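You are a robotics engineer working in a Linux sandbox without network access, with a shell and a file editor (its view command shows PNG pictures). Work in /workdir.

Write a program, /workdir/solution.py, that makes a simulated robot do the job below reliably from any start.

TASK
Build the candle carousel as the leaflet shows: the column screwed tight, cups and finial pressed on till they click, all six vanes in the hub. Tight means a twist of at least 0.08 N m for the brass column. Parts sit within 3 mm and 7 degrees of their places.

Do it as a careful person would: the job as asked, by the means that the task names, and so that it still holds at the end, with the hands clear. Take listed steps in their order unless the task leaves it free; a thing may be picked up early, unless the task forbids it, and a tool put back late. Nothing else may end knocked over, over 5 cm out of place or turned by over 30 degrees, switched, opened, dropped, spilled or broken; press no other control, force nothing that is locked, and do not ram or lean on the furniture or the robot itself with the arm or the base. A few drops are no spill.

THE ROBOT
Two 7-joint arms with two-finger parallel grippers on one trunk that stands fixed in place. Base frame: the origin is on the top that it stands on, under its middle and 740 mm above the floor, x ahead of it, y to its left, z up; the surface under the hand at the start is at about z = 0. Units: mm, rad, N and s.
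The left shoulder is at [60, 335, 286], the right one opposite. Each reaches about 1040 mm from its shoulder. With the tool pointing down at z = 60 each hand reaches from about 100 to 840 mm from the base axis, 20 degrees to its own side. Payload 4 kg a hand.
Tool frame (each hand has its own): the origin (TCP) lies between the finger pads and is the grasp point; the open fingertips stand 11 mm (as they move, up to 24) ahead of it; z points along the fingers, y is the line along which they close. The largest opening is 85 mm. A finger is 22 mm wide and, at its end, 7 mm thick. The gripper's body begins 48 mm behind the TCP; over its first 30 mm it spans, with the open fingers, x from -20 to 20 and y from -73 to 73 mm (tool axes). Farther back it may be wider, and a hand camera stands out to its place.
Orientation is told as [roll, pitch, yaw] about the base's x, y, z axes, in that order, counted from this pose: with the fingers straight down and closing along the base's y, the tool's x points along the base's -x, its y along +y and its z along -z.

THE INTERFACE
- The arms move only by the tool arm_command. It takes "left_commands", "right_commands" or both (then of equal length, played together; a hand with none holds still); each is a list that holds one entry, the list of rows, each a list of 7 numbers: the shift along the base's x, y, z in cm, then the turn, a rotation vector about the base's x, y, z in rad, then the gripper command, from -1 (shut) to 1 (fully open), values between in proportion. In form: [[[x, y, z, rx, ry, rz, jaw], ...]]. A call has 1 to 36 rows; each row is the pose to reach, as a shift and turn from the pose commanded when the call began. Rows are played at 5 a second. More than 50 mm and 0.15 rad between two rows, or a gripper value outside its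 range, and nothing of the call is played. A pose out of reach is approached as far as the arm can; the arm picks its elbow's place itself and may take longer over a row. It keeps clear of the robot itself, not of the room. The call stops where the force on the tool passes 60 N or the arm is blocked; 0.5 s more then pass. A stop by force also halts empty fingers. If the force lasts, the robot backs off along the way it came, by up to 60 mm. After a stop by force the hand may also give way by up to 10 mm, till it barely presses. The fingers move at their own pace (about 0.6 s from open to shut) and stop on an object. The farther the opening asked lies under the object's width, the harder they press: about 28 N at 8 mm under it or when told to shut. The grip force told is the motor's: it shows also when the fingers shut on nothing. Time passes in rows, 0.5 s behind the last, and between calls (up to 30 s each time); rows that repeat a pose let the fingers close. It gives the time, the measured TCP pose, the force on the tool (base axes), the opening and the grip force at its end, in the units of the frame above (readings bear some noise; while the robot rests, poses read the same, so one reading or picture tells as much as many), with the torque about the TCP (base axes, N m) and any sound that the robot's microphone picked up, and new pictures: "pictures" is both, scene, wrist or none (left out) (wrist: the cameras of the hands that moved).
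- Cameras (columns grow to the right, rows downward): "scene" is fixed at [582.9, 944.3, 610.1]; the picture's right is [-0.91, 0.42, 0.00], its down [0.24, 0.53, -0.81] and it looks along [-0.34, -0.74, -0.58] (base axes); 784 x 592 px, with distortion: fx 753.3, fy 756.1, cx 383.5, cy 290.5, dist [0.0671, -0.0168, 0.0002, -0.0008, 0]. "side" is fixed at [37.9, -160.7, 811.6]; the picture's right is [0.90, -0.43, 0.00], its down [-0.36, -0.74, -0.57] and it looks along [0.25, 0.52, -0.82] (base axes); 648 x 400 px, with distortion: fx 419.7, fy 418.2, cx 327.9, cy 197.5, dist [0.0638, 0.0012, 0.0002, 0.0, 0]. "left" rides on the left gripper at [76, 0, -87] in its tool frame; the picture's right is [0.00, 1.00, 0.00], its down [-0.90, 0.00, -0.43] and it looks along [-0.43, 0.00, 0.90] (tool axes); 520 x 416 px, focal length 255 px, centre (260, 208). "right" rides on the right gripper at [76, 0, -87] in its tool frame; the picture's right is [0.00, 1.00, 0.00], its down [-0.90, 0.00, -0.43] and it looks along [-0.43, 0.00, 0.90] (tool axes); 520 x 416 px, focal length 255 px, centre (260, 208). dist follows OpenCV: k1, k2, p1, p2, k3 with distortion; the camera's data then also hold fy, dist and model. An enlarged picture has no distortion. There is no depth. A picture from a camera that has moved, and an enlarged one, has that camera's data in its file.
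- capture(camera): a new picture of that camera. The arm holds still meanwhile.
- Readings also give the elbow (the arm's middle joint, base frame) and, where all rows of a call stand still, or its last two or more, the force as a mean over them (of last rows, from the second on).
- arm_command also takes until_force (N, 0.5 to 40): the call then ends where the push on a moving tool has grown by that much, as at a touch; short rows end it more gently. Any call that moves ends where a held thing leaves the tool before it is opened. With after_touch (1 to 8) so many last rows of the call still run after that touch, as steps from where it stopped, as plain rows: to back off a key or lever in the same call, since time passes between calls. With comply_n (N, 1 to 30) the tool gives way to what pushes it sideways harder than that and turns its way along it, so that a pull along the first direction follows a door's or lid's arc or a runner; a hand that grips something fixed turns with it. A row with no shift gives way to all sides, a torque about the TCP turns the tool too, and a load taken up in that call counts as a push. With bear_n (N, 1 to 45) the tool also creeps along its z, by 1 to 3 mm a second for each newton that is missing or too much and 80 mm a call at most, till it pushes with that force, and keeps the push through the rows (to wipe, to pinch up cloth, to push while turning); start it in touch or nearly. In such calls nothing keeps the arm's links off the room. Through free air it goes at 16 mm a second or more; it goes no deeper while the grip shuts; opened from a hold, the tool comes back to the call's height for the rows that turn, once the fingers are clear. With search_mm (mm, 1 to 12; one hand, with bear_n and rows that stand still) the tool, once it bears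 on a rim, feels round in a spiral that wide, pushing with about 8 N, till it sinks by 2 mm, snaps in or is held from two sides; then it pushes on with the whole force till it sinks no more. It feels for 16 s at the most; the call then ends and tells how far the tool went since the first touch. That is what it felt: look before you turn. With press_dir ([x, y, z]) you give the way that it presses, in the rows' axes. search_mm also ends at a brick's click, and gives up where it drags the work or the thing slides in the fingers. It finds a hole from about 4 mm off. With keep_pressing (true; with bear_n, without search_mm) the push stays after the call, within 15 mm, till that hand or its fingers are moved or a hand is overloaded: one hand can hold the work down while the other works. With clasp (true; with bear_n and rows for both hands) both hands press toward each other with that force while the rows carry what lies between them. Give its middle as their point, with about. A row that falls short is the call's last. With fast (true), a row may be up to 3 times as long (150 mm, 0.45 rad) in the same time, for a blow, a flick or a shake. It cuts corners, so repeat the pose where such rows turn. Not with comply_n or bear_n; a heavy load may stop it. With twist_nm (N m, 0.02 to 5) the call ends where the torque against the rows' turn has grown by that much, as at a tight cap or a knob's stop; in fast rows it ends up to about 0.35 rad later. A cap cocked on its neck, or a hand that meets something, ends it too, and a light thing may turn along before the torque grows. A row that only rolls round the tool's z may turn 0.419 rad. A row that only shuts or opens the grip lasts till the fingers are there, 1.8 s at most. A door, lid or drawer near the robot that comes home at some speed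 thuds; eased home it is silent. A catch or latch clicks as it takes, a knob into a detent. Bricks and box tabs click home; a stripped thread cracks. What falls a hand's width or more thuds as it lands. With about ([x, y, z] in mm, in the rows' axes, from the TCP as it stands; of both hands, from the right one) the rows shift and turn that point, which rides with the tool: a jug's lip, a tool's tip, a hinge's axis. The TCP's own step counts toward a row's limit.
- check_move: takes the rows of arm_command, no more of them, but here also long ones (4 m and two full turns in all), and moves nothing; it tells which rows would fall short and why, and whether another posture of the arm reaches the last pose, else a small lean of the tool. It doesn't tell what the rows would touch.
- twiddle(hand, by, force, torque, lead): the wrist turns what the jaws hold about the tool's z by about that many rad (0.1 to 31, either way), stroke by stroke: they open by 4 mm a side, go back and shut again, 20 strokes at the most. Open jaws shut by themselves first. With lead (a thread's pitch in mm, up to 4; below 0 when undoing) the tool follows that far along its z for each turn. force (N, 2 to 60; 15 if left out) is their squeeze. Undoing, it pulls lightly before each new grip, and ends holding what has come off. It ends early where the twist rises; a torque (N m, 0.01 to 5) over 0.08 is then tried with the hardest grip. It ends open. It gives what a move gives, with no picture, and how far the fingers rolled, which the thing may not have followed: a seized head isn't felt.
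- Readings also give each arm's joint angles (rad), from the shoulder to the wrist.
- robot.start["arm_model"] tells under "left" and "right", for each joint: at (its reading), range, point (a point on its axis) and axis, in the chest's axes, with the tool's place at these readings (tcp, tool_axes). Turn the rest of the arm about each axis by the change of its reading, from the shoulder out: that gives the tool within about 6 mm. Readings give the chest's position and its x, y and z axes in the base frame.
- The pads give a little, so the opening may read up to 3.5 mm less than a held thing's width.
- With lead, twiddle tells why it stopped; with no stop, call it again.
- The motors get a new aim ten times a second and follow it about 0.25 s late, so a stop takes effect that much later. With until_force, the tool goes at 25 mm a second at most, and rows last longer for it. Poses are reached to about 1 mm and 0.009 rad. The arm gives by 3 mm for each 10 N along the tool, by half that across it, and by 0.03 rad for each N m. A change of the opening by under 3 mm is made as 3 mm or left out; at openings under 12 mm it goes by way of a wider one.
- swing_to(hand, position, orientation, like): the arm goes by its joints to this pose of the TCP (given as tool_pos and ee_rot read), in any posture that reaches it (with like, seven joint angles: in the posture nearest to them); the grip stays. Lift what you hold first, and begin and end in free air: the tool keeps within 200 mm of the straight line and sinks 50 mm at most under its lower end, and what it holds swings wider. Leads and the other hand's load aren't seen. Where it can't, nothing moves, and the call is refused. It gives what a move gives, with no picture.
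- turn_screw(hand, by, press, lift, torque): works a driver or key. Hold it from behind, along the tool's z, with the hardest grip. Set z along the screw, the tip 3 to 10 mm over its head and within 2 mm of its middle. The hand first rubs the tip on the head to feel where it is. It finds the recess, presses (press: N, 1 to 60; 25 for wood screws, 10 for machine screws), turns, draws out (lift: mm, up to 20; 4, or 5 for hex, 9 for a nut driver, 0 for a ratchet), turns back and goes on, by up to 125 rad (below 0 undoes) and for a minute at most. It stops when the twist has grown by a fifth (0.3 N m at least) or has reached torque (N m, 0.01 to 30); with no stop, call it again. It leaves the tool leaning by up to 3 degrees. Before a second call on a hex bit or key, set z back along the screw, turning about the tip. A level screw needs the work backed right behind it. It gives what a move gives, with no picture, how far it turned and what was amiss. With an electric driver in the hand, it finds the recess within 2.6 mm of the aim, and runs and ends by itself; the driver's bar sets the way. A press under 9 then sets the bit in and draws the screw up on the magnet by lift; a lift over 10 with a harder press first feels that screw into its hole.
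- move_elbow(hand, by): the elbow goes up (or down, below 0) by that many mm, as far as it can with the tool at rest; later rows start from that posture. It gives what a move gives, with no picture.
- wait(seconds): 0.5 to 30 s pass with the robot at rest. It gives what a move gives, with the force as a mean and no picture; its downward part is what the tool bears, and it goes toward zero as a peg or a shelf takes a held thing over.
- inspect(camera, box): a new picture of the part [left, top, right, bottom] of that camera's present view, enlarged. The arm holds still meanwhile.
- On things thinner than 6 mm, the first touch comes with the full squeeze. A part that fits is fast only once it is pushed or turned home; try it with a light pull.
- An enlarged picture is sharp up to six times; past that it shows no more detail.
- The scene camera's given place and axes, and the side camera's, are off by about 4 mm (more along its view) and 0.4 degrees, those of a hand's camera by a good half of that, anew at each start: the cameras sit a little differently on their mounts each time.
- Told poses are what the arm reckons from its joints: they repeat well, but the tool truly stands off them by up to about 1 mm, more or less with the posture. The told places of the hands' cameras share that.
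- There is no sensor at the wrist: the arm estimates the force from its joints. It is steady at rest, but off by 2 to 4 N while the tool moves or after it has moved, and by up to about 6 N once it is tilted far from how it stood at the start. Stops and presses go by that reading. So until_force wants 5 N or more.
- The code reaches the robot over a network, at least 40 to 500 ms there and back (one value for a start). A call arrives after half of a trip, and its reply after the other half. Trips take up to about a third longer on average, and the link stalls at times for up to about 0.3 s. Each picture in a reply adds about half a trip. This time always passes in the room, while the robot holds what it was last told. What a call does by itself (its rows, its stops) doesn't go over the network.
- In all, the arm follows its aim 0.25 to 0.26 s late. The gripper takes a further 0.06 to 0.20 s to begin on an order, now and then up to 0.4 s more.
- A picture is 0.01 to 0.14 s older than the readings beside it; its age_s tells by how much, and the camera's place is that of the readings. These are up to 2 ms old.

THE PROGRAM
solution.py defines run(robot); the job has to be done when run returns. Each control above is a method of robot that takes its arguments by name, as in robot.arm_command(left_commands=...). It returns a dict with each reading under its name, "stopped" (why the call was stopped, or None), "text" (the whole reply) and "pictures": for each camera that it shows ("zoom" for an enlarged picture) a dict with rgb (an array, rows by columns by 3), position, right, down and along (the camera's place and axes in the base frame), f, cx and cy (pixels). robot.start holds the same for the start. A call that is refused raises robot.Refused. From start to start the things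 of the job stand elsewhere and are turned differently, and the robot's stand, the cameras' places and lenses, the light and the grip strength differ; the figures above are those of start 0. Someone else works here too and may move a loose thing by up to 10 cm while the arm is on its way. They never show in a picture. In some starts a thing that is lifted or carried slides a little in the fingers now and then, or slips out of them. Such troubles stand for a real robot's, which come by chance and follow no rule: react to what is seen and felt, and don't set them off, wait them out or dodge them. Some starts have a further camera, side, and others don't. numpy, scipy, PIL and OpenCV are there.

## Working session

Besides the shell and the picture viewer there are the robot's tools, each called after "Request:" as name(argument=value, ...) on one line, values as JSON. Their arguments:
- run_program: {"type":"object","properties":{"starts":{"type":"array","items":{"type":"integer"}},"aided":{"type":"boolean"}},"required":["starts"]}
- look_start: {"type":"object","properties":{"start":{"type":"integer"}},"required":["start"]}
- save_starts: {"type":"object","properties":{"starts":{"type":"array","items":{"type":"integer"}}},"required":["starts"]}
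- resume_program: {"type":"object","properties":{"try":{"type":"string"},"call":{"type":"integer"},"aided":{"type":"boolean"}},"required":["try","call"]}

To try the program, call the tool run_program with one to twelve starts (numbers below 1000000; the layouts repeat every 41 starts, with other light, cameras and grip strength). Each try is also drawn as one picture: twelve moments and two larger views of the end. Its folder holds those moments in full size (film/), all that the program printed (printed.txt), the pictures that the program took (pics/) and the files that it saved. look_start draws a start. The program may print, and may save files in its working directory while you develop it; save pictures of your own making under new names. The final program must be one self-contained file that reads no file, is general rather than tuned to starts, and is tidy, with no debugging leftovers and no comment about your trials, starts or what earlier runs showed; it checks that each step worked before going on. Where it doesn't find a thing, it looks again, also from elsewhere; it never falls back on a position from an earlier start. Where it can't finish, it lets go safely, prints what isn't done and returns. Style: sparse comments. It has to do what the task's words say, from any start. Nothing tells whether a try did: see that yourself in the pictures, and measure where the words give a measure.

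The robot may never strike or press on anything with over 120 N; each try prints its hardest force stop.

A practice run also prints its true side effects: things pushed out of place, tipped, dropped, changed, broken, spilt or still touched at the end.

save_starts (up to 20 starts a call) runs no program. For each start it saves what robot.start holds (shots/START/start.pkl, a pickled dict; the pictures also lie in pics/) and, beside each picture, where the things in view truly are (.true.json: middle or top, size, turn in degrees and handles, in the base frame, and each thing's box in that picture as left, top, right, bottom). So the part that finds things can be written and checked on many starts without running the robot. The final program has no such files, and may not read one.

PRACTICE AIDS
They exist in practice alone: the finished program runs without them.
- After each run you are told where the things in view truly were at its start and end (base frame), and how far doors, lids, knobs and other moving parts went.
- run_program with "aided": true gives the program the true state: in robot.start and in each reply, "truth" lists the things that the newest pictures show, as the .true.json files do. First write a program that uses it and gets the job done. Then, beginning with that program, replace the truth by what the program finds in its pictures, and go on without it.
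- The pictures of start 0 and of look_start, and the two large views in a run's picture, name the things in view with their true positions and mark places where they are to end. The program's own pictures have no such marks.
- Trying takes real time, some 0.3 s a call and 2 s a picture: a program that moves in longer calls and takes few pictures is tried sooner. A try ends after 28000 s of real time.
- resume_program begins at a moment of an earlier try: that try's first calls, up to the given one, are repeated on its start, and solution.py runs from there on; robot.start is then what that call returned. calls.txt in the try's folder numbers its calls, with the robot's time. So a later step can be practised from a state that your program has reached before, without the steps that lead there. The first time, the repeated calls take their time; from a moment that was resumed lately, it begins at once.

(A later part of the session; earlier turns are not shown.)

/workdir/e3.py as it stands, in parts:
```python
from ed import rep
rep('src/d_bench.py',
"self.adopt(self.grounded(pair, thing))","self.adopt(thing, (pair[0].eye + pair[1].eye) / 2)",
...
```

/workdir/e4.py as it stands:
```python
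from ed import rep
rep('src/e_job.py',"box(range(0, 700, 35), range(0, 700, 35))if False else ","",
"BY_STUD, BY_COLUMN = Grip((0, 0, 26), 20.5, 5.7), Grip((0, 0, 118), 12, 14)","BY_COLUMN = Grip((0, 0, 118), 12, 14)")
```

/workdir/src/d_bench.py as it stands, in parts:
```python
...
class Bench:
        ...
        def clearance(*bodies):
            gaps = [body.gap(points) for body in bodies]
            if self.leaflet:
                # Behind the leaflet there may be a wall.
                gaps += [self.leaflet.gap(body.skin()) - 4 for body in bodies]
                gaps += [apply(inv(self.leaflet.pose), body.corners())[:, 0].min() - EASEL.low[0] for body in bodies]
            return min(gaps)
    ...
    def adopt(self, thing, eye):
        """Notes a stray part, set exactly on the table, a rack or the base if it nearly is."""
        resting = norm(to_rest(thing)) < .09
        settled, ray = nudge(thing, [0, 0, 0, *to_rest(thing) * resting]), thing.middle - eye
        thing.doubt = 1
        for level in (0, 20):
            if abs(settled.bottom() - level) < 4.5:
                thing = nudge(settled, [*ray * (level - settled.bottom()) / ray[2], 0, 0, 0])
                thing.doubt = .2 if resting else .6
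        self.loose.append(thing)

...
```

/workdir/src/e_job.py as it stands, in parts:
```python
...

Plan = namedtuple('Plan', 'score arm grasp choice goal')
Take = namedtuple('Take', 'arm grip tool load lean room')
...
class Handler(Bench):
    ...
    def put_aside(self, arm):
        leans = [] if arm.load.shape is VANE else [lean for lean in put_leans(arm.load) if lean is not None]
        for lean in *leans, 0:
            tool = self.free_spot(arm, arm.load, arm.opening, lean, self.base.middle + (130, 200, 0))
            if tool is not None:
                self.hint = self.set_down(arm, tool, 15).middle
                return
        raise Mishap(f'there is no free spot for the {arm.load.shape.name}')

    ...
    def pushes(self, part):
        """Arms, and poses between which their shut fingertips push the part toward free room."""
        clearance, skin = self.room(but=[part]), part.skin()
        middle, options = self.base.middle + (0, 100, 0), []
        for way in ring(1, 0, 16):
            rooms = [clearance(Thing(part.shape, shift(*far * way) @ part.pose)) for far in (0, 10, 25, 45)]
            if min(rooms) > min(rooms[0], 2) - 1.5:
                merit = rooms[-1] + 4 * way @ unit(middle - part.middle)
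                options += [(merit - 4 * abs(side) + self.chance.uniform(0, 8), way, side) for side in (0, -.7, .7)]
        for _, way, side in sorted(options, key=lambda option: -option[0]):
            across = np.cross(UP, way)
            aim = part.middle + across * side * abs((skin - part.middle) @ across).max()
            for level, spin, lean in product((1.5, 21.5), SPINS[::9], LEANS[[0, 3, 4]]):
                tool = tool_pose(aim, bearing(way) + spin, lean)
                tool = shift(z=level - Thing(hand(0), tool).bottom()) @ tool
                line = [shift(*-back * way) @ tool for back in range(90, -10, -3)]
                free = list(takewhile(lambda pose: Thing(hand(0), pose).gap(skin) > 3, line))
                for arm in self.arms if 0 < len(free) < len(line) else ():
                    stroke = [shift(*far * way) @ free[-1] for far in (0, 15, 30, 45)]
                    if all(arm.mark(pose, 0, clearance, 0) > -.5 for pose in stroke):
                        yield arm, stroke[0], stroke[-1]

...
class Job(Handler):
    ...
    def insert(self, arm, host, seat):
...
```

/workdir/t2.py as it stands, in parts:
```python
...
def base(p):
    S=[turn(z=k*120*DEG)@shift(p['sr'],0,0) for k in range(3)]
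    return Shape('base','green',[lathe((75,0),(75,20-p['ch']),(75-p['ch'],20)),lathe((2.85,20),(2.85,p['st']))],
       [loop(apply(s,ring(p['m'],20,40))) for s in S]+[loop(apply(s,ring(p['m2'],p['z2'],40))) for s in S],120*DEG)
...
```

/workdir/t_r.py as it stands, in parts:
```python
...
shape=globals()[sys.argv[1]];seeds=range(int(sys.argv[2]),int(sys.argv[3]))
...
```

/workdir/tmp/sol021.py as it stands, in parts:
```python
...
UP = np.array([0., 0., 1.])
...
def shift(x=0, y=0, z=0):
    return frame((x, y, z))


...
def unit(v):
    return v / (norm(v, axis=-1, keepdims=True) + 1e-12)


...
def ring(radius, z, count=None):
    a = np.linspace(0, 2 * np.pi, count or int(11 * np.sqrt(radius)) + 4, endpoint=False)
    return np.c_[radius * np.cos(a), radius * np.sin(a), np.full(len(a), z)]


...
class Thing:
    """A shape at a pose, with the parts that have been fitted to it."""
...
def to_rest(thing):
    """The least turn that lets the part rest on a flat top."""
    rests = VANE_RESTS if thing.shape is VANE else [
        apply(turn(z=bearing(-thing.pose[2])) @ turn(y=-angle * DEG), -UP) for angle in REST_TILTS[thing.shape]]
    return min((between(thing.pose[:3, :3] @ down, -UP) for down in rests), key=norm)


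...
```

```bash
cd /workdir && cat hook.py build.py t_f.py t_r.py fake.py replay.py ed.py
```

```text
# ================================================================ dev hook (not in the final file)
import pickle as _pickle, time as _time, traceback as _tb, os as _os, base64 as _b64, zlib as _zlib, io as _io
np.set_printoptions(precision=1, suppress=True, linewidth=200)
_BAD, _MOST = [], 5
_NAMES = {BASE: 'base', COLUMN: 'column', CUP: 'cup', CANDLE: 'candle', HUB: 'hub', FINIAL: 'finial', VANE: 'vane'}
_MID = {CANDLE: (0, 0, 31), VANE: (36.5, 0, 17.4)}


class _Rec:
    def __init__(s, robot):
        s.r, s.Refused, s.start, s.n, s.log, s.truth, s.clock, s.last = robot, robot.Refused, robot.start, 0, [], [], 0, None
        s.log.append(('start', {}, s.strip(robot.start)))

    def strip(s, reply):
        return {**reply, 'pictures': {k: {**v, 'rgb': None} for k, v in (reply.get('pictures') or {}).items()}}

    def __getattr__(s, name):
        def call(**kw):
            s.n += 1
            try:
                reply = getattr(s.r, name)(**kw)
            except s.Refused as e:
                s.log.append((name, kw, str(e))); _say('REFUSED', name, e); raise
            s.log.append((name, kw, s.strip(reply)))
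            s.clock = reply.get('clock', s.clock)
            if reply.get('pictures'):
                s.truth = reply.get('truth') or []
            if reply.get('heard'): _say('heard', reply['heard'])
            if reply.get('stopped'): _say('stopped', name, reply['stopped'][:90])
            if name in ('swing_to', 'move_elbow'): _say('  ' + name, kw['hand'], reply[kw['hand'] + '_elbow'])
            if name == 'twiddle': _say('twiddle', reply.get('fingers rolled'), reply.get('strokes'))
            if name == 'check_move' and 'every row' not in reply['text']: _say('check_move', reply['text'][:150].replace('\n', ' '))
            return reply
        return call


def _say(*a):
    line = ' '.join(map(str, (f'[{_R.n} {_R.clock:.0f}s]', *a))); _LOG.append(line)
    if type(_R.r).__name__ == 'Replay': print(line)


def _err(thing):
    c = [t for t in _R.truth if _NAMES[thing.shape] in t['name']]
    if not c: return 'no truth'
    m = apply(thing.pose, _MID.get(thing.shape, thing.shape.middle))
    t = min(c, key=lambda t: norm(m - t['centre']))
    return f"at {m} err {m - t['centre']} tilt {tilt(thing.pose) / DEG:.1f}/{t.get('tilt')} yaw {bearing(thing.pose[:3, 0]) / DEG:.0f}/{t['yaw']}"


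def _patch(cls, name):
    def deco(f):
        old = getattr(cls, name); setattr(cls, name, lambda *a, **k: f(old, *a, **k))
    return deco


_measure, _agree = measure, [0]


def measure(*a, **k):
    out = _measure(*a, **k); _agree[0] = out[1]; _agree.append((a, k, out)); del _agree[1:-3]
    return out


@_patch(Bench, 'confirm')
def _(old, s, picture, thing, *a, **k):
    ok = old(s, picture, thing, *a, **k)
    _say('  confirm' if ok else '  reject', thing.shape.name, f'{_agree[0]:.2f}', _err(thing))
    return ok


@_patch(Job, 'measure_load')
def _(old, s, arm, picture):
    before = arm.load.pose.copy(); old(s, arm, picture)
    _say('  load', arm.load.shape.name, f'{_agree[0]:.2f}', 'moved', (arm.load.pose - before)[:3, 3], _err(arm.held()[0]), 'op', arm.opening)


@_patch(Handler, 'pick')
def _(old, s, arm, part, rel, grip, *a):
    lean, yaw = lean_and_yaw(part.pose @ rel)
    _say('PICK', arm.side, part.shape.name, part.pose[:3, 3], f'tilt {tilt(part.pose) / DEG:.0f} lean {norm(lean) / DEG:.0f} yaw {yaw / DEG:.0f}')
    old(s, arm, part, rel, grip, *a)
    if a: _say('  got', arm.opening)


@_patch(Handler, 'set_down')
def _(old, s, arm, tool, *a):
    t = arm.held(tool)[0]
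    _say('PUT', t.shape.name, t.middle, f'tilt {tilt(t.pose) / DEG:.0f} drop {t.bottom():.1f} lean {slant(tool) / DEG:.0f}')
    return old(s, arm, tool, *a)


_free_fit, _FITS = free_fit, []


def free_fit(pair, shape, middle, known):
    t, q = _free_fit(pair, shape, middle, known)
    _say('  STRAY', shape.name, f'{q:.2f}', f'bottom {t.bottom():.1f} up', t.pose[2, :3], _err(t))
    _FITS.append((_R.n, [(p.rgb.astype(np.uint8), p.eye, p.axes, p.focal, p.centre, p.cover) for p in pair], shape, middle, known, _R.truth))
    return t, q


@_patch(Job, 'insert')
def _(old, s, arm, host, seat):
    name = arm.load.shape.name
    if _DROPS.get(name) and _RND.random() < _DROPS[name][0]:
        _DROPS[name].pop(0)
        way = [p for c in [s.route(arm, s.lookout(arm, host, seat), arm.opening)] for a, b in zip([arm.pose] + c, c) for p in arm.way(a, b, 25)]
        k = _RND.integers(1, min(9, len(way)) + 1); rows = arm.rows(way[:36]); k = min(k, len(rows))
        rows = rows[:k + 2] + [rows[:k + 2][-1]] * 2; rows = [r[:6] + [min(1, (arm.opening + 10) / 42.5 - 1) if i >= k - 1 else -1] for i, r in enumerate(rows)][:36]
        _say('DROP', name, 'at', way[k - 1][:3, 3])
        r = _R.arm_command(**{arm.side + '_commands': [rows]}); r['stopped'] = 'left the tool'; arm.asked = arm.opening + 10
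        arm.note(r)
    old(s, arm, host, seat)


@_patch(Job, 'verify')
def _(old, s, *a):
    old(s, *a); _BAD.clear()


@_patch(Handler, 'seize')
def _(old, s, arm, part, width):
    o = s.other(arm)
    if o.load: _say('  MEET', f'{_agree[0]:.2f}', arm.pose[:3, 3], f'slants {slant(o.pose) / DEG:.0f} {slant(arm.pose) / DEG:.0f}', 'shifted', part.middle - o.held()[0].middle, _err(part))
    old(s, arm, part, width)


@_patch(Arm, 'feel')
def _(old, s, goal, *a):
    out = old(s, goal, *a)
    if a[1:]: _say('  feel off', s.pose[:3, 3] - goal[:3, 3])
    return out


class _P(_pickle.Pickler):
    def persistent_id(s, o):
        if isinstance(o, _Rec): return 'robot'
        if isinstance(o, Shape):
            for k, v in globals().items():
                if v is o: return k
            return ('shape', o.name, o.colour, [p.tolist() for p in o.pieces])
        if isinstance(o, type) and o.__name__ in ('Thing', 'Arm', 'Job'): return o.__name__


class _U(_pickle.Unpickler):
    def persistent_load(s, k):
        if k == 'robot': return _R
        return Shape(k[1], k[2] if k[3:] else None, [np.array(p) for p in k[-1]]) if isinstance(k, tuple) else globals()[k]


@_patch(Job, 'advance')
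def _(old, s):
    for arm in s.arms: arm.lens = {**arm.lens, 'rgb': np.zeros((416, 520, 3), np.uint8)}
    f = _io.BytesIO(); _P(f).dump(s); _STATES[_R.n] = _zlib.compress(f.getvalue())
    _say('-- advance', f'cpu {_time.process_time():.0f}')
    try:
        return old(s)
    except (Mishap, _R.Refused) as e:
        _say('MISHAP', e); _BAD.extend([1] * ('slipped' not in str(e)))
        if len(_BAD) >= _MOST:
            sh = next(sh for sh in LEAFLET if s.free_seats(sh) or s.slack(sh))
            if sh not in (CUP, CANDLE, FINIAL): raise SystemError('enough')
            _say('SKIP', sh.name); _BAD.clear(); LEAFLET.pop(sh); s.target = None
            COUNTS[sh] -= s.missing(sh)
        raise


for _name in ('tighten', 'press', 'shift_base', 'relay', 'put_aside', 'look_over', 'rescue', 'hand_over', 'shove'):
    @_patch(Job, _name)
    def _(old, s, *a, _name=_name, **k):
        _say(_name.upper(), *[getattr(getattr(x, 'shape', x), 'name', '') for x in a]); return old(s, *a, **k)


@_patch(Bench, 'view')
def _(old, s, arm, goal):
    _say('  view', arm.side, goal[:3, 3]); return old(s, arm, goal)


@_patch(Bench, 'park')
def _(old, s, arm, afresh=False):
    if afresh: _say('NO ROUTE', arm.side, arm.pose[:3, 3])
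    return old(s, arm, afresh)


_STATES, _RESUME, _LOG, _DROPS, _RND, _SCENARIO = {}, None, [], {}, np.random.default_rng(), None


def run(robot):
    global _R
    _R = _Rec(robot)
    try:
        if _RESUME:
            _R.n = _RESUME[0]
            job = _U(_io.BytesIO(_zlib.decompress(_b64.b64decode(_RESUME[1])))).load()
        else:
            job = Job(_R)
        (_SCENARIO or Job.build)(job)
    except Exception:
        print(_tb.format_exc()[-500:] if len(_BAD) < _MOST else 'enough')
    finally:
        _say('END')
        if type(robot).__name__ != 'Replay': 
            _P(open('fits.pkl', 'wb')).dump(_FITS); _pickle.dump((_R.log, _STATES), open('record.pkl', 'wb')); open('log.txt', 'w').write('\n'.join(_LOG) + '\n')
"""build.py [dev|final] [run_dir call]"""
import sys,glob,pickle,base64
src=''.join(open(f).read() for f in sorted(glob.glob('/workdir/src/*.py')))
if sys.argv[1]=='dev':
    src+=open('/workdir/hook.py').read()
    if len(sys.argv)>2:
        st=pickle.load(open(sys.argv[2]+'/record.pkl','rb'))[1];n=int(sys.argv[3])
        src+=f'\n_RESUME=({n},{base64.b64encode(st[n])!r})\n'
compile(src,'s','exec');open('/workdir/solution.py','w').write(src);print(len(src.splitlines()),'lines')
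exec(open('/workdir/fake.py').read())
for n in map(int,sys.argv[1:]):
    F,job=begin(n);t=time.time();o=io.StringIO()
    with contextlib.redirect_stdout(o): job.build()
    P=[l.split() for l in _LOG if 'PICK' in l]
    print(n,o.getvalue().strip()[-80:],' '.join(p[3][0]+p[4][:2]+p[-3] for p in P),job.base.pose[:2,3].round(),f'{time.time()-t:.0f}s',*[l for l in _LOG if any(w in l for w in ('ROUTE','MISHAP','RELAY','swing'))],flush=True)
"""relay planning on random lying parts"""
exec(open('/workdir/fake.py').read())
shape=globals()[sys.argv[1]];seeds=range(int(sys.argv[2]),int(sys.argv[3]))
for seed in seeds:
    rnd=np.random.default_rng(seed);F,job=begin([0,1,2,3,5,7][seed%6])
    with contextlib.redirect_stdout(io.StringIO()):
        job.survey()
        if shape is not COLUMN: job.base.move_to(shift(322,254)@turn(z=15*DEG))
        for sh in LEAFLET:
            if sh is shape: break
            while job.free_seats(sh):
                h,seat=job.free_seats(sh)[0];t=[t for t in job.loose if t.shape is sh][0];job.loose.remove(t);t.pose=h.pose@seat@shift(z=-4*(sh is COLUMN));h.fitted.append(t);job.fast.append(t)
        L=[t for t in job.loose if t.shape is shape];src=L[rnd.integers(len(L))]
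        for t in L:
            if t is src or shape is not VANE or rnd.random()<.9: job.loose.remove(t)
        keep=[t for t in job.loose if t.shape is shape];job.fixtures+=keep;job.loose=[t for t in job.loose if t not in keep];job.missing=lambda s:1*(s is shape and bool(F.world))
        R=rests(shape);k=rnd.integers(len(R));cl=job.room()
        while True:
            xy=src.middle[:2]+rnd.random()**2*(job.base.middle[:2]-src.middle[:2])+rnd.normal(0,25,2);t=lay(shape,R[k],xy,rnd.random()*7)
            if cl(t)>1 and all(o.gap(t.skin())>1 for o in job.things()): break
        job.loose.append(t);_LOG.clear();t0=time.time();res='loop';gap=cl(t)
        try:
            for i in range(5):
                if job.hint is not None: job.search([shape],job.views_of(job.hint));job.hint=None
                try: arm=job.fetch(shape)
                except Mishap as e:
                    if 'pass' not in str(e): raise
                    job.put_aside([a for a in job.arms if a.load][0]);continue
                if arm: job.lookout(arm,*job.target);res='ok';break
        except Mishap as e: res=str(e)
    print(seed,'rest',k,xy.round(),f'gap {gap:.0f}',res,f'{time.time()-t0:.0f}s',' | '.join(' '.join(w[2:4]+w[-6:]).replace('tilt ','t').replace('lean ','l').replace('yaw ','y').replace('drop ','d') for w in (l.split() for l in _LOG if 'PICK' in l or 'PUT' in l)),*[l.split('MEET')[1][5:45] for l in _LOG if 'MEET' in l],flush=True)
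"""kinematic stand-in for the robot, perception by truth: tests planning only"""
exec(open('/workdir/replay.py').read())
_OLD=Replay('017_start0');_s=_OLD.state(404);LEAF=_s.leaflet
if os.path.exists('/workdir/tmp/leaf0.npy'): LEAF=Thing(EASEL,np.load('/workdir/tmp/leaf0.npy'))
def rests(shape):
    D={VANE:[(-.193,.981,0),(-.193,-.981,0),(0,-.731,.682)],CUP:[(0,0,-1),(0,0,1),(.992,0,-.128)],
       HUB:[(0,0,-1),(1,0,0),(.46,0,.887)],FINIAL:[(0,0,-1),(.935,0,.355)],COLUMN:[(0,0,-1),(.998,0,.066)],CANDLE:[(0,0,-1),(1,0,0)],BASE:[(0,0,-1)]}[shape]
    return [unit(np.array(d,float)) for d in D]
def lay(shape,down,xy,yaw):
    t=Thing(shape,turn(z=yaw)@turn(*between(down+1e-6,-UP)));t.pose=shift(*np.array(xy)-t.middle[:2],-t.bottom())@t.pose;return t
def fall(t):
    d=-t.pose[2,:3];R=rests(t.shape)
    if t.shape is not VANE: R=[np.r_[unit(d[:2]+1e-6)*r[0],r[2]] for r in R]
    r=max(R,key=lambda r:r@d)
    if t.shape is HUB and d[2]<-.45: r=R[0]
    t=nudge(t,[0,0,0,*between(t.pose[:3,:3]@r,-UP)]);return nudge(t,[0,0,-t.bottom(),0,0,0])
class Fake:
    class Refused(Exception): pass
    def __init__(s,n):
        s.start=pickle.load(open(f'/workdir/shots/{n}/start.pkl','rb'));s.world=start_truth(n);s.calls=0
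        s.st={k:v for k,v in s.start.items() if k!='pictures'};s.st.update(pictures={},stopped=None,heard='snap',text='');s.width=0
    def poses(s,side,rows):
        a=getattr(s.job,side);return a,[shift(*np.array(r[:3])*10+a.pose[:3,3])@turn(*r[3:6])@frame(axes=a.pose[:3,:3]) for r in rows]
    def put(s,a,p):
        s.st[a.side+'_tool_pos']=p[:3,3].tolist();s.st[a.side+'_ee_rot']=Rotation.from_matrix((p@FINGERS_DOWN)[:3,:3]).as_euler('xyz').tolist()
        s.st[a.side+'_elbow']=(a.shoulder+a.wrist(p)-FOREARM*a.forearm(p)).tolist()
    def arm_command(s,**k):
        side='left' if 'left_commands' in k else 'right';rows=k[side+'_commands'][0];assert 0<len(rows)<=36
        R=np.array([[0]*7]+rows);assert norm(np.diff(R[:,:3],axis=0),axis=1).max()<5.01
        assert max((Rotation.from_rotvec(R[1:,3:6])*Rotation.from_rotvec(R[:-1,3:6]).inv()).magnitude())<.1501
        a,P=s.poses(side,rows);s.put(a,P[-1]);op=(rows[-1][6]+1)*42.5;s.st[side+'_opening']=op or s.width;s.st['clock']+=len(rows)/5+.7
        return dict(s.st)
    def check_move(s,**k):
        side='left' if 'left_commands' in k else 'right';rows=k[side+'_commands'][0];assert len(rows)<=36,len(rows);a,P=s.poses(side,rows)
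        return {'text':'every row is in reach' if all(a.reaches(p,175*DEG) for p in P) else 'short'}
    def swing_to(s,hand,position,orientation,like): s.put(getattr(s.job,hand),PARKING[hand]);return dict(s.st)
    def move_elbow(s,**k): return dict(s.st)
    def twiddle(s,**k): return {**s.st,'stopped':'twist'}
def _take_in(s,arm,pic,shapes):
    w=_R.r.world
    for t in list(w):
        if t.shape in shapes:
            w.remove(t)
            if t.shape is BASE: s.base.move_to(t.pose);t=s.base
            if t.shape in RACKED and t.pose[2,3]>2 and tilt(t.pose)<.1:
                s.racks+=[rack(o.pose[:3,3],t.pose[:3,3]) for o in s.loose if o.shape is t.shape and apart(o.pose,t.pose)<70]
            s.loose.append(t)
Bench.take_in=_take_in;Bench.find_strays=lambda *a:0;Bench.confirm=lambda *a,**k:True;Job.measure_load=lambda *a:0;Arm.calibrate=lambda s:0
Arm.look=lambda s,*a:s.picture(s.lens,s.pose);find_leaflet=lambda *a:LEAF;fill=lambda *a:1
refine=lambda p,t,*a,**k:t;measure=lambda p,t,*a:(t.pose,1)
@_patch(Handler,'seize')
def _(old,s,arm,part,w): _R.r.width=w;old(s,arm,part,w)
@_patch(Handler,'set_down')
def _(old,s,*a):
    t=old(s,*a);_R.r.width=0
    if t.shape is not BASE: _R.r.world.append(fall(t))
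    return t
@_patch(Job,'shove')
def _(old,s,part):
    ok=old(s,part)
    if ok: _R.r.world.append(Thing(part.shape,shift(*s.hint-part.middle)@part.pose));_LOG.append('PUT x shove x x x x x x x')
    return ok
@_patch(Job,'verify')
def _(old,s,*a): _R.r.width=0;old(s,*a)
def begin(n):
    global _R
    _LOG.clear();F=Fake(n);_R=_Rec(F);F.job=Job(_R);return F,F.job
"""offline replay of a recorded try:  R=Replay(run); job=R.go(from_call,until_call)"""
import glob,pickle,json,time,os,sys,io,zlib,contextlib
for _f in sorted(glob.glob('/workdir/src/*.py'))+['/workdir/hook.py']: exec(compile(open(_f).read(),_f,'exec'))
from mont import mont
exec(open('/workdir/dev.py').read().split('linewidth=160)')[1])
_MOST=1e9
class Halt(BaseException): pass
Bench.chance=np.random.default_rng(0);Arm.staying=False;Arm.home=Arm.joints=[1]*7
class Replay:
    offline=1
    class Refused(Exception): pass
    def __init__(s,run):
        s.dir=run if '/' in run else '/workdir/runs/'+run;s.log,s.states=pickle.load(open(s.dir+'/record.pkl','rb'));s.i=0;s.until=1e9
        s.files={}
        s.start=s.fill(0)
        k=0
        s.picno={}
        for i,(n,kw,r) in enumerate(s.log):
            s.picno[i]=i
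    def fill(s,i):
        r=s.log[i][2]
        if isinstance(r,str): raise s.Refused(r)
        pics={}
        for k,v in r['pictures'].items():
            f=s.picfile(i,k)
            pics[k]={**v,'rgb':cv2.imread(f)[...,::-1].copy() if f else np.zeros((416,520,3),np.uint8)}
        return {**r,'pictures':pics}
    def picfile(s,i,k):
        if not s.files:
            fs=sorted(glob.glob(s.dir+'/pics/*.png'),key=lambda f:int(os.path.basename(f).split('_')[0]))
            nums=sorted({int(os.path.basename(f).split('_')[0]) for f in fs})
            idx=[j for j,(n,kw,r) in enumerate(s.log) if not isinstance(r,str) and r['pictures']]
            s.files=dict(zip(idx[::-1],nums[::-1])) if len(idx)!=len(nums) and not s.log[0][2]['pictures'] else dict(zip(idx,nums))
        f=f'{s.dir}/pics/{s.files.get(i,-1):03d}_{k}.png'
        return f if os.path.exists(f) else None
    def __getattr__(s,name):
        def call(**kw):
            s.i+=1
            if s.i>s.until or s.i>=len(s.log): raise Halt
            if s.log[s.i][0]!=name: print('diverged at',s.i,name,s.log[s.i][0]);raise Halt
            return s.fill(s.i)
        return call
    def state(s,n):
        global _R
        _R=_Rec(s);_R.n=n;s.i=n-min(s.states)
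        return _U(_io.BytesIO(zlib.decompress(s.states[n]))).load()
    def go(s,until,frm=None,quiet=True):
        frm=max(k for k in s.states if k<until) if frm is None else frm
        job=s.state(frm);s.until=until-min(s.states)
        if frm==0:
            for a in job.arms: a.lens=s.start['pictures'][a.side]
        with contextlib.redirect_stdout(io.StringIO() if quiet else sys.stdout):
            try: job.build()
            except Halt: pass
        return job
def last_fits(n=1,k=1):
    ims=[]
    for a,kw,(pose,q) in _agree[1:][-n:]:
        pic,t=a[:2];o=a[2] if len(a)>2 else ()
        ims.append(draw(pic,[Thing(t.shape,pose)],o,k))
    return ims
def rep(f,*pairs):
    p='/workdir/'+f;s=open(p).read()
    for a,b in zip(pairs[::2],pairs[1::2]):
        assert s.count(a)==1,(f,s.count(a),a)
        s=s.replace(a,b)
    open(p,'w').write(s)
```

```bash
cd /workdir && cp -r src src_v22 && cat > /tmp/e.py <<'EOF'
import sys; sys.path.insert(0,'/workdir'); from ed import rep
rep('src/d_bench.py', "resting = norm(to_rest(thing)) < .09", "resting = norm(to_rest(thing)) * thing.shape.size < 4")
rep('src/e_job.py',
"""        middle, options = self.base.middle + (0, 100, 0), []
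        for way in ring(1, 0, 16):
            rooms = [clearance(Thing(part.shape, shift(*far * way) @ part.pose)) for far in (0, 10, 25, 45)]
            if min(rooms) > min(rooms[0], 2) - 1.5:
                merit = rooms[-1] + 4 * way @ unit(middle - part.middle)
                options += [(merit - 4 * abs(side) + self.chance.uniform(0, 8), way, side) for side in (0, -.7, .7)]
        for _, way, side in sorted(options, key=lambda option: -option[0]):
            across = np.cross(UP, way)
            aim = part.middle + across * side * abs((skin - part.middle) @ across).max()
            for level""",
"""        homeward, options = unit(self.base.middle + OPEN_TABLE - part.middle), []
        for way in ring(1, 0, 16):
            rooms = [clearance(Thing(part.shape, shift(*far * way) @ part.pose)) for far in (0, 10, 25, 45, 60)]
            if min(rooms) > min(rooms[0], 2) - 1.5:
                across, merit = np.cross(UP, way), np.mean(rooms[2:]) + 4 * way @ homeward
                aside = max(0, abs((skin - part.middle) @ across).max() - 16)
                options += [(merit - abs(side) / 6 + self.chance.uniform(0, 8), way, part.middle + side * across)
                            for side in {0, -aside, aside}]
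        for _, way, aim in sorted(options, key=lambda option: -option[0]):
            for level""",
"for far in (0, 15, 30, 45)]", "for far in (0, 20, 40, 60)]",
"self.base.middle + (130, 200, 0))", "self.base.middle + OPEN_TABLE)",
"""Plan = namedtuple""", """OPEN_TABLE = (90, 160, 0)  # from the base toward where the loose parts stood

Plan = namedtuple""")
rep('fake.py', "refine=lambda p,t,*a,**k:t;", "agreement=lambda *a:1;refine=lambda p,t,*a,**k:t;")
EOF
python /tmp/e.py && (timeout 500 python t_f.py 0 1 > /tmp/o1 2>&1 & timeout 560 python t_r.py VANE 0 12 > /tmp/o2 2>&1; wait; cat /tmp/o1 /tmp/o2 | cut -c1-260)
```

```text
0 the carousel is built lco0 lba0 lcu10 lcu10 lcu10 lca0 lca0 lca0 lhu0 lfi0 rva22 rva2 rva2 rva2 rva2 rva2 [320. 240.] 17s
1 the carousel is built lco0 lba0 lcu10 lcu10 lcu10 lca0 lca0 lca0 lhu10 lfi0 rva22 rva2 rva2 rva2 rva2 rva2 [320. 240.] 16s
0 rest 1 [258. 118.] gap 13 ok 2s PICK right t90 l7 y-178  [290.5 150.7 218.3] slants 47 47 shifte
1 rest 1 [202. 185.] gap 21 ok 2s PICK right t90 l0 y-145  [293.4 167.4 233.4] slants 45 45 shifte
2 rest 0 [216. 113.] gap 15 ok 3s PICK left t90 l41 y84  [214.1 195.  183.5] slants 52 52 shifte
3 rest 0 [197.  82.] gap 3 ok 2s PICK right t90 l0 y-33  [404.8 281.5 233.4] slants 45 45 shifte
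4 rest 2 [270. 144.] gap 4 ok 2s PICK right t133 l0 y-52  [287.3 277.9 226.9] slants 66 66 shifte
5 rest 2 [226. 130.] gap 16 ok 2s PICK right t133 l30 y-161  [289.9 262.5 234.1] slants 52 52 shifte
6 rest 1 [187. 207.] gap 21 ok 2s PICK right t90 l0 y-52  [293.4 167.4 233.4] slants 45 45 shifte
7 rest 1 [161.   8.] gap 12 ok 2s PICK left t90 l0 y87  [206.6 152.6 233.4] slants 45 45 shifte
8 rest 0 [219. 120.] gap 4 ok 2s PICK right t90 l0 y-67  [293.4 152.6 233.4] slants 45 45 shifte
9 rest 2 [120. 163.] gap 10 ok 4s PICK left t133 l37 y63  [211.  141.8 234. ] slants 48 48 shifte
10 rest 2 [252. 183.] gap 7 ok 2s PICK right t133 l45 y-148  [286.4 177.7 235.2] slants 44 44 shifte
11 rest 0 [ 89. 234.] gap 5 ok 4s PICK left t90 l52 y99  [188.5 142.7 183.4] slants 53 53 shifte
```

```bash
cd /workdir && python build.py dev && echo "_DROPS = {'column':[.7],'cup':[.2],'candle':[.2],'hub':[.7],'finial':[.4],'vane':[.6,.6,.6]}; _MOST=4" >> solution.py && cp solution.py tmp/sol022.py
```

```text
2042 lines
```

Request:
run_program(starts=[4,22,9,27], aided=true)

```text
start 4: the program ran to its end; ended at 1792 s after 1151 calls; force stops 0; side effects: none; picture: runs/022_start4/film.png
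truly, at the start (base frame, mm): carousel base middle [332.0, 268.0, 15.0], turned -145.0 degrees; chime candle middle [587.0, 453.0, 36.0], turned -135.0 degrees; chime candle middle [555.0, 421.0, 36.0], turned -135.0 degrees; chime candle middle [523.0, 389.0, 36.0], turned -135.0 degrees; fan hub middle [188.0, 460.0, 18.0], turned -148.0 degrees; fan vane middle [90.0, 215.0, 24.0], turned -45.0 degrees; fan vane middle [51.0, 176.0, 24.0], turned -45.0 degrees; fan vane middle [12.0, 137.0, 24.0], turned -45.0 degrees; fan vane middle [206.0, 98.0, 24.0], turned -45.0 degrees; fan vane middle [167.0, 59.0, 24.0], turned -45.0 degrees; fan vane middle [128.0, 20.0, 24.0], turned -45.0 degrees; brass column middle [460.0, 342.0, 71.0], turned -103.0 degrees; brass cup middle [286.0, 398.0, 12.0], turned -166.0 degrees; brass cup middle [402.0, 453.0, 12.0], turned -114.0 degrees; brass cup middle [519.0, 459.0, 12.0], turned -127.0 degrees; flame finial middle [276.0, 456.0, 16.0], turned -101.0 degrees
truly, at the end (base frame, mm): carousel base middle [329.0, 248.0, 15.0], turned -114.0 degrees; chime candle middle [284.0, 215.0, 54.0], turned -140.0 degrees; chime candle middle [323.0, 303.0, 54.0], turned 160.0 degrees; chime candle middle [380.0, 225.0, 54.0], turned 46.0 degrees; fan hub middle [329.0, 248.0, 157.0], turned 155.0 degrees; fan vane middle [284.0, 216.0, 162.0], turned -145.0 degrees; fan vane middle [380.0, 224.0, 161.0], turned -25.0 degrees; fan vane middle [279.0, 272.0, 162.0], turned 155.0 degrees; fan vane middle [325.0, 303.0, 161.0], turned 95.0 degrees; fan vane middle [375.0, 280.0, 160.0], turned 35.0 degrees; fan vane middle [334.0, 192.0, 162.0], turned -85.0 degrees; brass column middle [329.0, 248.0, 91.0], turned -90.0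 degrees; brass cup middle [380.0, 225.0, 27.0], turned 149.0 degrees; brass cup middle [323.0, 303.0, 27.0], turned -40.0 degrees; brass cup middle [283.0, 215.0, 27.0], turned 149.0 degrees; flame finial middle [330.0, 248.0, 182.0], turned 146.0 degrees
the column slipped out of the fingers
the candle slipped out of the fingers
the hub slipped out of the fingers
the finial slipped out of the fingers
the vane slipped out of the fingers
the vane slipped out of the fingers
the vane slipped out of the fingers
the vane slipped out of the fingers
the vane lies askew in the fingers
the hands could not meet
the carousel is built

start 22: the program ran to its end; ended at 1561 s after 1135 calls; force stops 0; side effects: none; picture: runs/022_start22/film.png
truly, at the start (base frame, mm): carousel base middle [323.0, 252.0, 15.0], turned -114.0 degrees; chime candle middle [587.0, 453.0, 36.0], turned -135.0 degrees; chime candle middle [555.0, 421.0, 36.0], turned -135.0 degrees; chime candle middle [523.0, 389.0, 36.0], turned -135.0 degrees; fan hub middle [328.0, 467.0, 18.0], turned -162.0 degrees; fan vane middle [89.0, 215.0, 24.0], turned -45.0 degrees; fan vane middle [51.0, 176.0, 24.0], turned -45.0 degrees; fan vane middle [12.0, 137.0, 24.0], turned -45.0 degrees; fan vane middle [206.0, 98.0, 24.0], turned -45.0 degrees; fan vane middle [167.0, 59.0, 24.0], turned -45.0 degrees; fan vane middle [128.0, 20.0, 24.0], turned -45.0 degrees; brass column middle [485.0, 312.0, 71.0], turned -114.0 degrees; brass cup middle [246.0, 411.0, 12.0], turned -117.0 degrees; brass cup middle [421.0, 347.0, 12.0], turned -136.0 degrees; brass cup middle [438.0, 481.0, 12.0], turned -158.0 degrees; flame finial middle [501.0, 469.0, 16.0], turned -135.0 degrees
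truly, at the end (base frame, mm): carousel base middle [323.0, 257.0, 15.0], turned -113.0 degrees; chime candle middle [317.0, 313.0, 54.0], turned 161.0 degrees; chime candle middle [375.0, 234.0, 54.0], turned -19.0 degrees; chime candle middle [279.0, 223.0, 54.0], turned -34.0 degrees; fan hub middle [323.0, 256.0, 157.0], turned 167.0 degrees; fan vane middle [361.0, 297.0, 162.0], turned 47.0 degrees; fan vane middle [33.0, 288.0, 10.0], turned -18.0 degrees; fan vane middle [285.0, 216.0, 161.0], turned -133.0 degrees; fan vane middle [377.0, 244.0, 162.0], turned -13.0 degrees; fan vane middle [307.0, 310.0, 161.0], turned 107.0 degrees; fan vane middle [269.0, 269.0, 161.0], turned 167.0 degrees; brass column middle [323.0, 257.0, 91.0], turned -123.0 degrees; brass cup middle [317.0, 312.0, 27.0], turned -40.0 degrees; brass cup middle [375.0, 234.0, 27.0], turned -159.0 degrees; brass cup middle [278.0, 223.0, 27.0], turned -148.0 degrees; flame finial middle [323.0, 256.0, 182.0], turned -158.0 degrees
the cup slipped out of the fingers
the cup slipped out of the fingers
the candle slipped out of the fingers
the hub slipped out of the fingers
the vane slipped out of the fingers
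the vane slipped out of the fingers
the vane slipped out of the fingers
the vane slipped out of the fingers
the vane did not go in
the vane did not go in
no hand can take the vane
no hand can take the vane
no hand can take the vane
enough

start 9: the program ran to its end; ended at 2459 s after 1582 calls; force stops 0; side effects: none; picture: runs/022_start9/film.png
truly, at the start (base frame, mm): carousel base middle [281.0, 242.0, 15.0], turned -103.0 degrees; chime candle middle [587.0, 453.0, 36.0], turned -135.0 degrees; chime candle middle [555.0, 421.0, 36.0], turned -135.0 degrees; chime candle middle [523.0, 389.0, 36.0], turned -135.0 degrees; fan hub middle [196.0, 443.0, 18.0], turned -133.0 degrees; fan vane middle [89.0, 215.0, 24.0], turned -45.0 degrees; fan vane middle [51.0, 176.0, 24.0], turned -45.0 degrees; fan vane middle [12.0, 137.0, 24.0], turned -45.0 degrees; fan vane middle [206.0, 98.0, 24.0], turned -45.0 degrees; fan vane middle [167.0, 59.0, 24.0], turned -45.0 degrees; fan vane middle [128.0, 20.0, 24.0], turned -45.0 degrees; brass column middle [474.0, 300.0, 71.0], turned -165.0 degrees; brass cup middle [257.0, 416.0, 12.0], turned -114.0 degrees; brass cup middle [434.0, 487.0, 12.0], turned -132.0 degrees; brass cup middle [455.0, 391.0, 12.0], turned -141.0 degrees; flame finial middle [399.0, 440.0, 16.0], turned -110.0 degrees
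truly, at the end (base frame, mm): carousel base middle [317.0, 224.0, 15.0], turned -113.0 degrees; chime candle middle [272.0, 190.0, 54.0], turned -139.0 degrees; chime candle middle [310.0, 279.0, 54.0], turned 162.0 degrees; chime candle middle [368.0, 202.0, 54.0], turned -18.0 degrees; fan hub middle [316.0, 223.0, 157.0], turned 156.0 degrees; fan vane middle [271.0, 191.0, 159.0], turned -144.0 degrees; fan vane middle [362.0, 255.0, 163.0], turned 36.0 degrees; fan vane middle [322.0, 168.0, 160.0], turned -84.0 degrees; fan vane middle [311.0, 279.0, 163.0], turned 95.0 degrees; fan vane middle [367.0, 200.0, 162.0], turned -24.0 degrees; fan vane middle [266.0, 246.0, 161.0], turned 155.0 degrees; brass column middle [317.0, 224.0, 91.0], turned 162.0 degrees; brass cup middle [272.0, 190.0, 27.0], turned -118.0 degrees; brass cup middle [310.0, 279.0, 27.0], turned -66.0 degrees; brass cup middle [368.0, 202.0, 27.0], turned -174.0 degrees; flame finial middle [316.0, 223.0, 182.0], turned -154.0 degrees
the column slipped out of the fingers
the cup slipped out of the fingers
the cup is not where it was
the candle slipped out of the fingers
the finial did not go in
the vane slipped out of the fingers
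the vane slipped out of the fingers
the vane slipped out of the fingers
the carousel is built

start 27: the program ran to its end; ended at 1442 s after 977 calls; force stops 0; side effects: none; picture: runs/022_start27/film.png
truly, at the start (base frame, mm): carousel base middle [280.0, 267.0, 15.0], turned -112.0 degrees; chime candle middle [587.0, 453.0, 36.0], turned -135.0 degrees; chime candle middle [555.0, 421.0, 36.0], turned -135.0 degrees; chime candle middle [523.0, 389.0, 36.0], turned -135.0 degrees; fan hub middle [264.0, 476.0, 18.0], turned -124.0 degrees; fan vane middle [90.0, 215.0, 24.0], turned -45.0 degrees; fan vane middle [51.0, 176.0, 24.0], turned -45.0 degrees; fan vane middle [12.0, 137.0, 24.0], turned -45.0 degrees; fan vane middle [206.0, 98.0, 24.0], turned -45.0 degrees; fan vane middle [167.0, 59.0, 24.0], turned -45.0 degrees; fan vane middle [128.0, 20.0, 24.0], turned -45.0 degrees; brass column middle [408.0, 343.0, 71.0], turned -122.0 degrees; brass cup middle [388.0, 393.0, 12.0], turned -144.0 degrees; brass cup middle [447.0, 403.0, 12.0], turned -120.0 degrees; brass cup middle [474.0, 475.0, 12.0], turned -144.0 degrees; flame finial middle [342.0, 428.0, 16.0], turned -157.0 degrees
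truly, at the end (base frame, mm): carousel base middle [314.0, 232.0, 15.0], turned -112.0 degrees; chime candle middle [270.0, 198.0, 54.0], turned -77.0 degrees; chime candle middle [307.0, 287.0, 54.0], turned 103.0 degrees; chime candle middle [366.0, 211.0, 54.0], turned 43.0 degrees; fan hub middle [314.0, 232.0, 157.0], turned 149.0 degrees; fan vane middle [265.0, 205.0, 161.0], turned -151.0 degrees; fan vane middle [267.0, 261.0, 162.0], turned 149.0 degrees; fan vane middle [363.0, 258.0, 162.0], turned 29.0 degrees; fan vane middle [313.0, 176.0, 160.0], turned -91.0 degrees; fan vane middle [315.0, 287.0, 163.0], turned 89.0 degrees; fan vane middle [361.0, 202.0, 161.0], turned -31.0 degrees; brass column middle [314.0, 232.0, 91.0], turned -145.0 degrees; brass cup middle [270.0, 198.0, 27.0], turned 130.0 degrees; brass cup middle [366.0, 211.0, 27.0], turned -137.0 degrees; brass cup middle [307.0, 288.0, 27.0], turned -76.0 degrees; flame finial middle [314.0, 231.0, 182.0], turned 152.0 degrees
the cup slipped out of the fingers
the cup is not where it was
the hub slipped out of the fingers
the vane slipped out of the fingers
the vane slipped out of the fingers
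the vane slipped out of the fingers
the vane lies askew in the fingers
the carousel is built
```

```bash
cd /workdir && grep -v "check_move\|advance\|heard\|move_elbow\|confirm base\|view " runs/022_start22/log.txt | awk '/PICK right vane/{f=1} f' | cut -c1-190 | tail -90
```

```text
[857 1162s] PICK right vane [102.7  46.9   8. ] tilt 2 lean 2 yaw -45
[862 1177s]   confirm vane 0.81 at [128.6  19.8  24.1] err [ 0.6 -0.2  0.1] tilt 2.0/2 yaw -45/-45.0
[874 1193s]   load vane 0.61 moved [-0.5  0.4  0.1] at [259.3 248.1 205.3] err [-0.7  0.1 -0.7] tilt 1.9/2 yaw 156/156.0 op 3.9
[874 1193s]   confirm hub 0.69 at [323.3 253.1 157. ] err [ 0.3 -0.9  0. ] tilt 2.0/3 yaw -25/156.0
[881 1205s]   feel off [-0.5  0.   0.2]
[884 1207s]   confirm vane 0.79 at [272.1 276.2 162. ] err [-0.9 -0.8 -1. ] tilt 1.0/1 yaw 156/156.0
[884 1207s] RESCUE vane
[884 1207s] RESCUE vane
[885 1207s] PICK right vane [ 64.2 209.7   3. ] tilt 90 lean 7 yaw -73
[890 1216s]   confirm vane 0.67 at [ 91.2 181.2  10.1] err [ 0.2 -0.8  0.1] tilt 89.9/90 yaw -74/-74.0
[897 1226s]   feel off [0.  0.2 1.4]
[900 1229s]   got 15.6
[900 1229s] HAND_OVER   
[920 1256s]   MEET 0.66 [275.6 192.8 220.1] slants 47 47 shifted [0. 0. 0.] at [257.3 158.5 204.2] err [ 0.3  0.5 -0.8] tilt 44.6/44 yaw -90/-90.0
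[930 1269s]   load vane 0.59 moved [-0.5 -0.7  0.2] at [385.9 259.6 201.8] err [-0.1  0.6 -0.2] tilt 1.8/2 yaw 35/35.0 op 3.9
[930 1269s]   confirm hub 0.62 at [323.8 253.8 157. ] err [ 0.8 -0.2  0. ] tilt 1.1/1 yaw -23/156.0
[937 1281s]   feel off [-0.4 -0.3  0.2]
[940 1283s]   confirm vane 0.76 at [369.  288.1 160.7] err [1.  1.1 1.7] tilt 1.8/5 yaw 37/37.0
[940 1283s] RESCUE vane
[940 1283s] RESCUE vane
[943 1289s] PICK right vane [ 17.1 154.7   3. ] tilt 90 lean 7 yaw -63
[947 1294s]   confirm vane 0.57 at [ 49.7 130.8  10.1] err [ 0.7 -1.2  0.1] tilt 89.8/90 yaw -63/-63.0
[954 1304s]   feel off [ 0.2 -0.1  1. ]
[957 1307s]   got 15.6
[957 1307s] HAND_OVER   
[975 1333s]   MEET 0.70 [267.9 199.2 225. ] slants 45 46 shifted [0. 0. 0.] at [255.4 165.3 204.6] err [ 0.4  0.3 -0.4] tilt 46.1/46 yaw -80/-80.0
[985 1344s]   load vane 0.71 moved [-0.1 -0.4 -0. ] at [260.3 246.3 205.2] err [ 0.3 -0.7  0.2] tilt 1.2/1 yaw -143/-143.0 op 3.9
[985 1344s]   confirm hub 0.62 at [324.  253.7 157. ] err [ 1.  -0.3  0. ] tilt 2.9/3 yaw -21/157.0
[989 1352s]   feel off [ 0.4  0.  -0.1]
[992 1355s]   confirm vane 0.73 at [280.1 218.  163.8] err [ 0.1 -1.   1.8] tilt 2.3/1 yaw -141/-141.0
[992 1355s] RESCUE vane
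[992 1355s] RESCUE vane
[996 1367s] PICK right vane [224.9 123.7   3. ] tilt 90 lean 0 yaw -50
[1000 1371s]   confirm vane 0.72 at [208.4  87.   10.1] err [-0.6  0.   0.1] tilt 90.0/90 yaw -140/-140.0
[1006 1380s] stopped arm_command stopped in row 7 (right hand): the force on the tool changed by as much as was asked; the 
[1006 1380s]   feel off [ 0.1 -0.1  1.5]
[1009 1383s]   got 11.7
[1009 1383s] HAND_OVER   
[1027 1411s]   MEET 0.68 [292.2 155.5 235.2] slants 46 46 shifted [0. 0. 0.] at [269.1 125.8 217.3] err [-0.9 -0.2 -0.7] tilt 44.9/43 yaw -98/-98.0
[1038 1429s]   load vane 0.51 moved [-0.4 -1.1 -0. ] at [347.  312.5 203.1] err [ 0.   0.5 -1.9] tilt 3.2/4 yaw 99/99.0 op 3.9
[1038 1429s]   confirm hub 0.57 at [324.3 253.8 157. ] err [ 1.3 -0.2  0. ] tilt 0.8/1 yaw -19/159.0
[1042 1437s] stopped arm_command stopped in row 12 (left hand): the force on the tool changed by as much as was asked; the 
[1042 1437s]   feel off [-0.1 -0.4  7.7]
[1045 1444s] MISHAP the vane did not go in
[1049 1446s]   load vane 0.65 moved [ 0.  0. -0.] at [344.6 315.4 203.4] err [-0.4  0.4 -1.6] tilt 0.8/2 yaw 102/102.0 op 3.9
[1049 1446s]   confirm hub 0.58 at [323.9 254.2 157. ] err [-0.1  0.2  0. ] tilt 1.2/1 yaw -18/160.0
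[1056 1456s] stopped arm_command stopped in row 8 (left hand): the force on the tool changed by as much as was asked; the c
[1056 1456s]   feel off [ 0.8 -0.1 14.1]
[1062 1463s] stopped arm_command stopped in row 9 (left hand): the force on the tool changed by as much as was asked; the c
[1062 1463s]   feel off [ 0.   0.2 13.3]
[1068 1470s] stopped arm_command stopped in row 8 (left hand): the force on the tool changed by as much as was asked; the c
[1068 1470s]   feel off [ 0.8 -0.8 13.1]
[1074 1479s] stopped arm_command stopped in row 14 (left hand): the force on the tool changed by as much as was asked; the 
[1074 1479s]   feel off [ 0.1 -0.1  5.3]
[1075 1483s] stopped arm_command stopped in row 17 (left hand): the force on the tool changed by as much as was asked; the 
[1081 1490s] stopped arm_command stopped in row 7 (left hand): the force on the tool changed by as much as was asked; the c
[1081 1490s]   feel off [ 1.2  0.4 16.2]
[1087 1496s] stopped arm_command stopped in row 6 (left hand): the force on the tool changed by as much as was asked; the c
[1087 1496s]   feel off [ 0.6  0.1 16.5]
[1090 1500s] stopped arm_command stopped in row 6 (left hand): the force on the tool changed by as much as was asked; the c
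[1090 1500s]   feel off [ 0.5  0.2 16.4]
[1092 1502s] MISHAP the vane did not go in
[1096 1504s]   load vane 0.66 moved [-0.  0. -0.] at [343.2 316.  203.4] err [ 0.2  0.  -1.6] tilt 1.3/2 yaw 102/103.0 op 3.9
[1096 1504s]   confirm hub 0.55 at [323.8 256.6 157. ] err [ 0.8 -0.4  0. ] tilt 0.7/1 yaw -14/164.0
[1100 1513s] stopped arm_command stopped in row 12 (left hand): the force on the tool changed by as much as was asked; the 
[1100 1513s]   feel off [ 0.2 -0.2  7.7]
[1107 1524s] stopped arm_command stopped in row 8 (left hand): the force on the tool changed by as much as was asked; the c
[1107 1524s]   feel off [ 0.4  0.2 14. ]
[1113 1531s] stopped arm_command stopped in row 8 (left hand): the force on the tool changed by as much as was asked; the c
[1113 1531s]   feel off [ 0.3 -1.  13.2]
[1119 1538s] stopped arm_command stopped in row 8 (left hand): the force on the tool changed by as much as was asked; the c
[1119 1538s]   feel off [ 0.5  0.  14.7]
[1125 1546s] stopped arm_command stopped in row 12 (left hand): the force on the tool changed by as much as was asked; the 
[1125 1546s]   feel off [ 1.  -0.9  6.4]
[1126 1549s] stopped arm_command stopped in row 13 (left hand): the force on the tool changed by as much as was asked; the 
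[1132 1558s]   feel off [0.1 0.1 0.4]
[1135 1561s]   confirm vane 0.84 at [306.8 309.5 161.1] err [-0.2 -0.5  0.1] tilt 0.6/3 yaw 107/107.0
[1135 1561s] RESCUE vane
[1135 1561s] SHOVE vane
[1135 1561s] MISHAP no hand can take the vane
[1135 1561s] RESCUE vane
[1135 1561s] SHOVE vane
[1135 1561s] MISHAP no hand can take the vane
[1135 1561s] RESCUE vane
[1135 1561s] SHOVE vane
[1135 1561s] MISHAP no hand can take the vane
[1135 1561s] RESCUE vane
[1135 1561s] SHOVE vane
[1135 1561s] MISHAP no hand can take the vane
[1135 1561s] END
```

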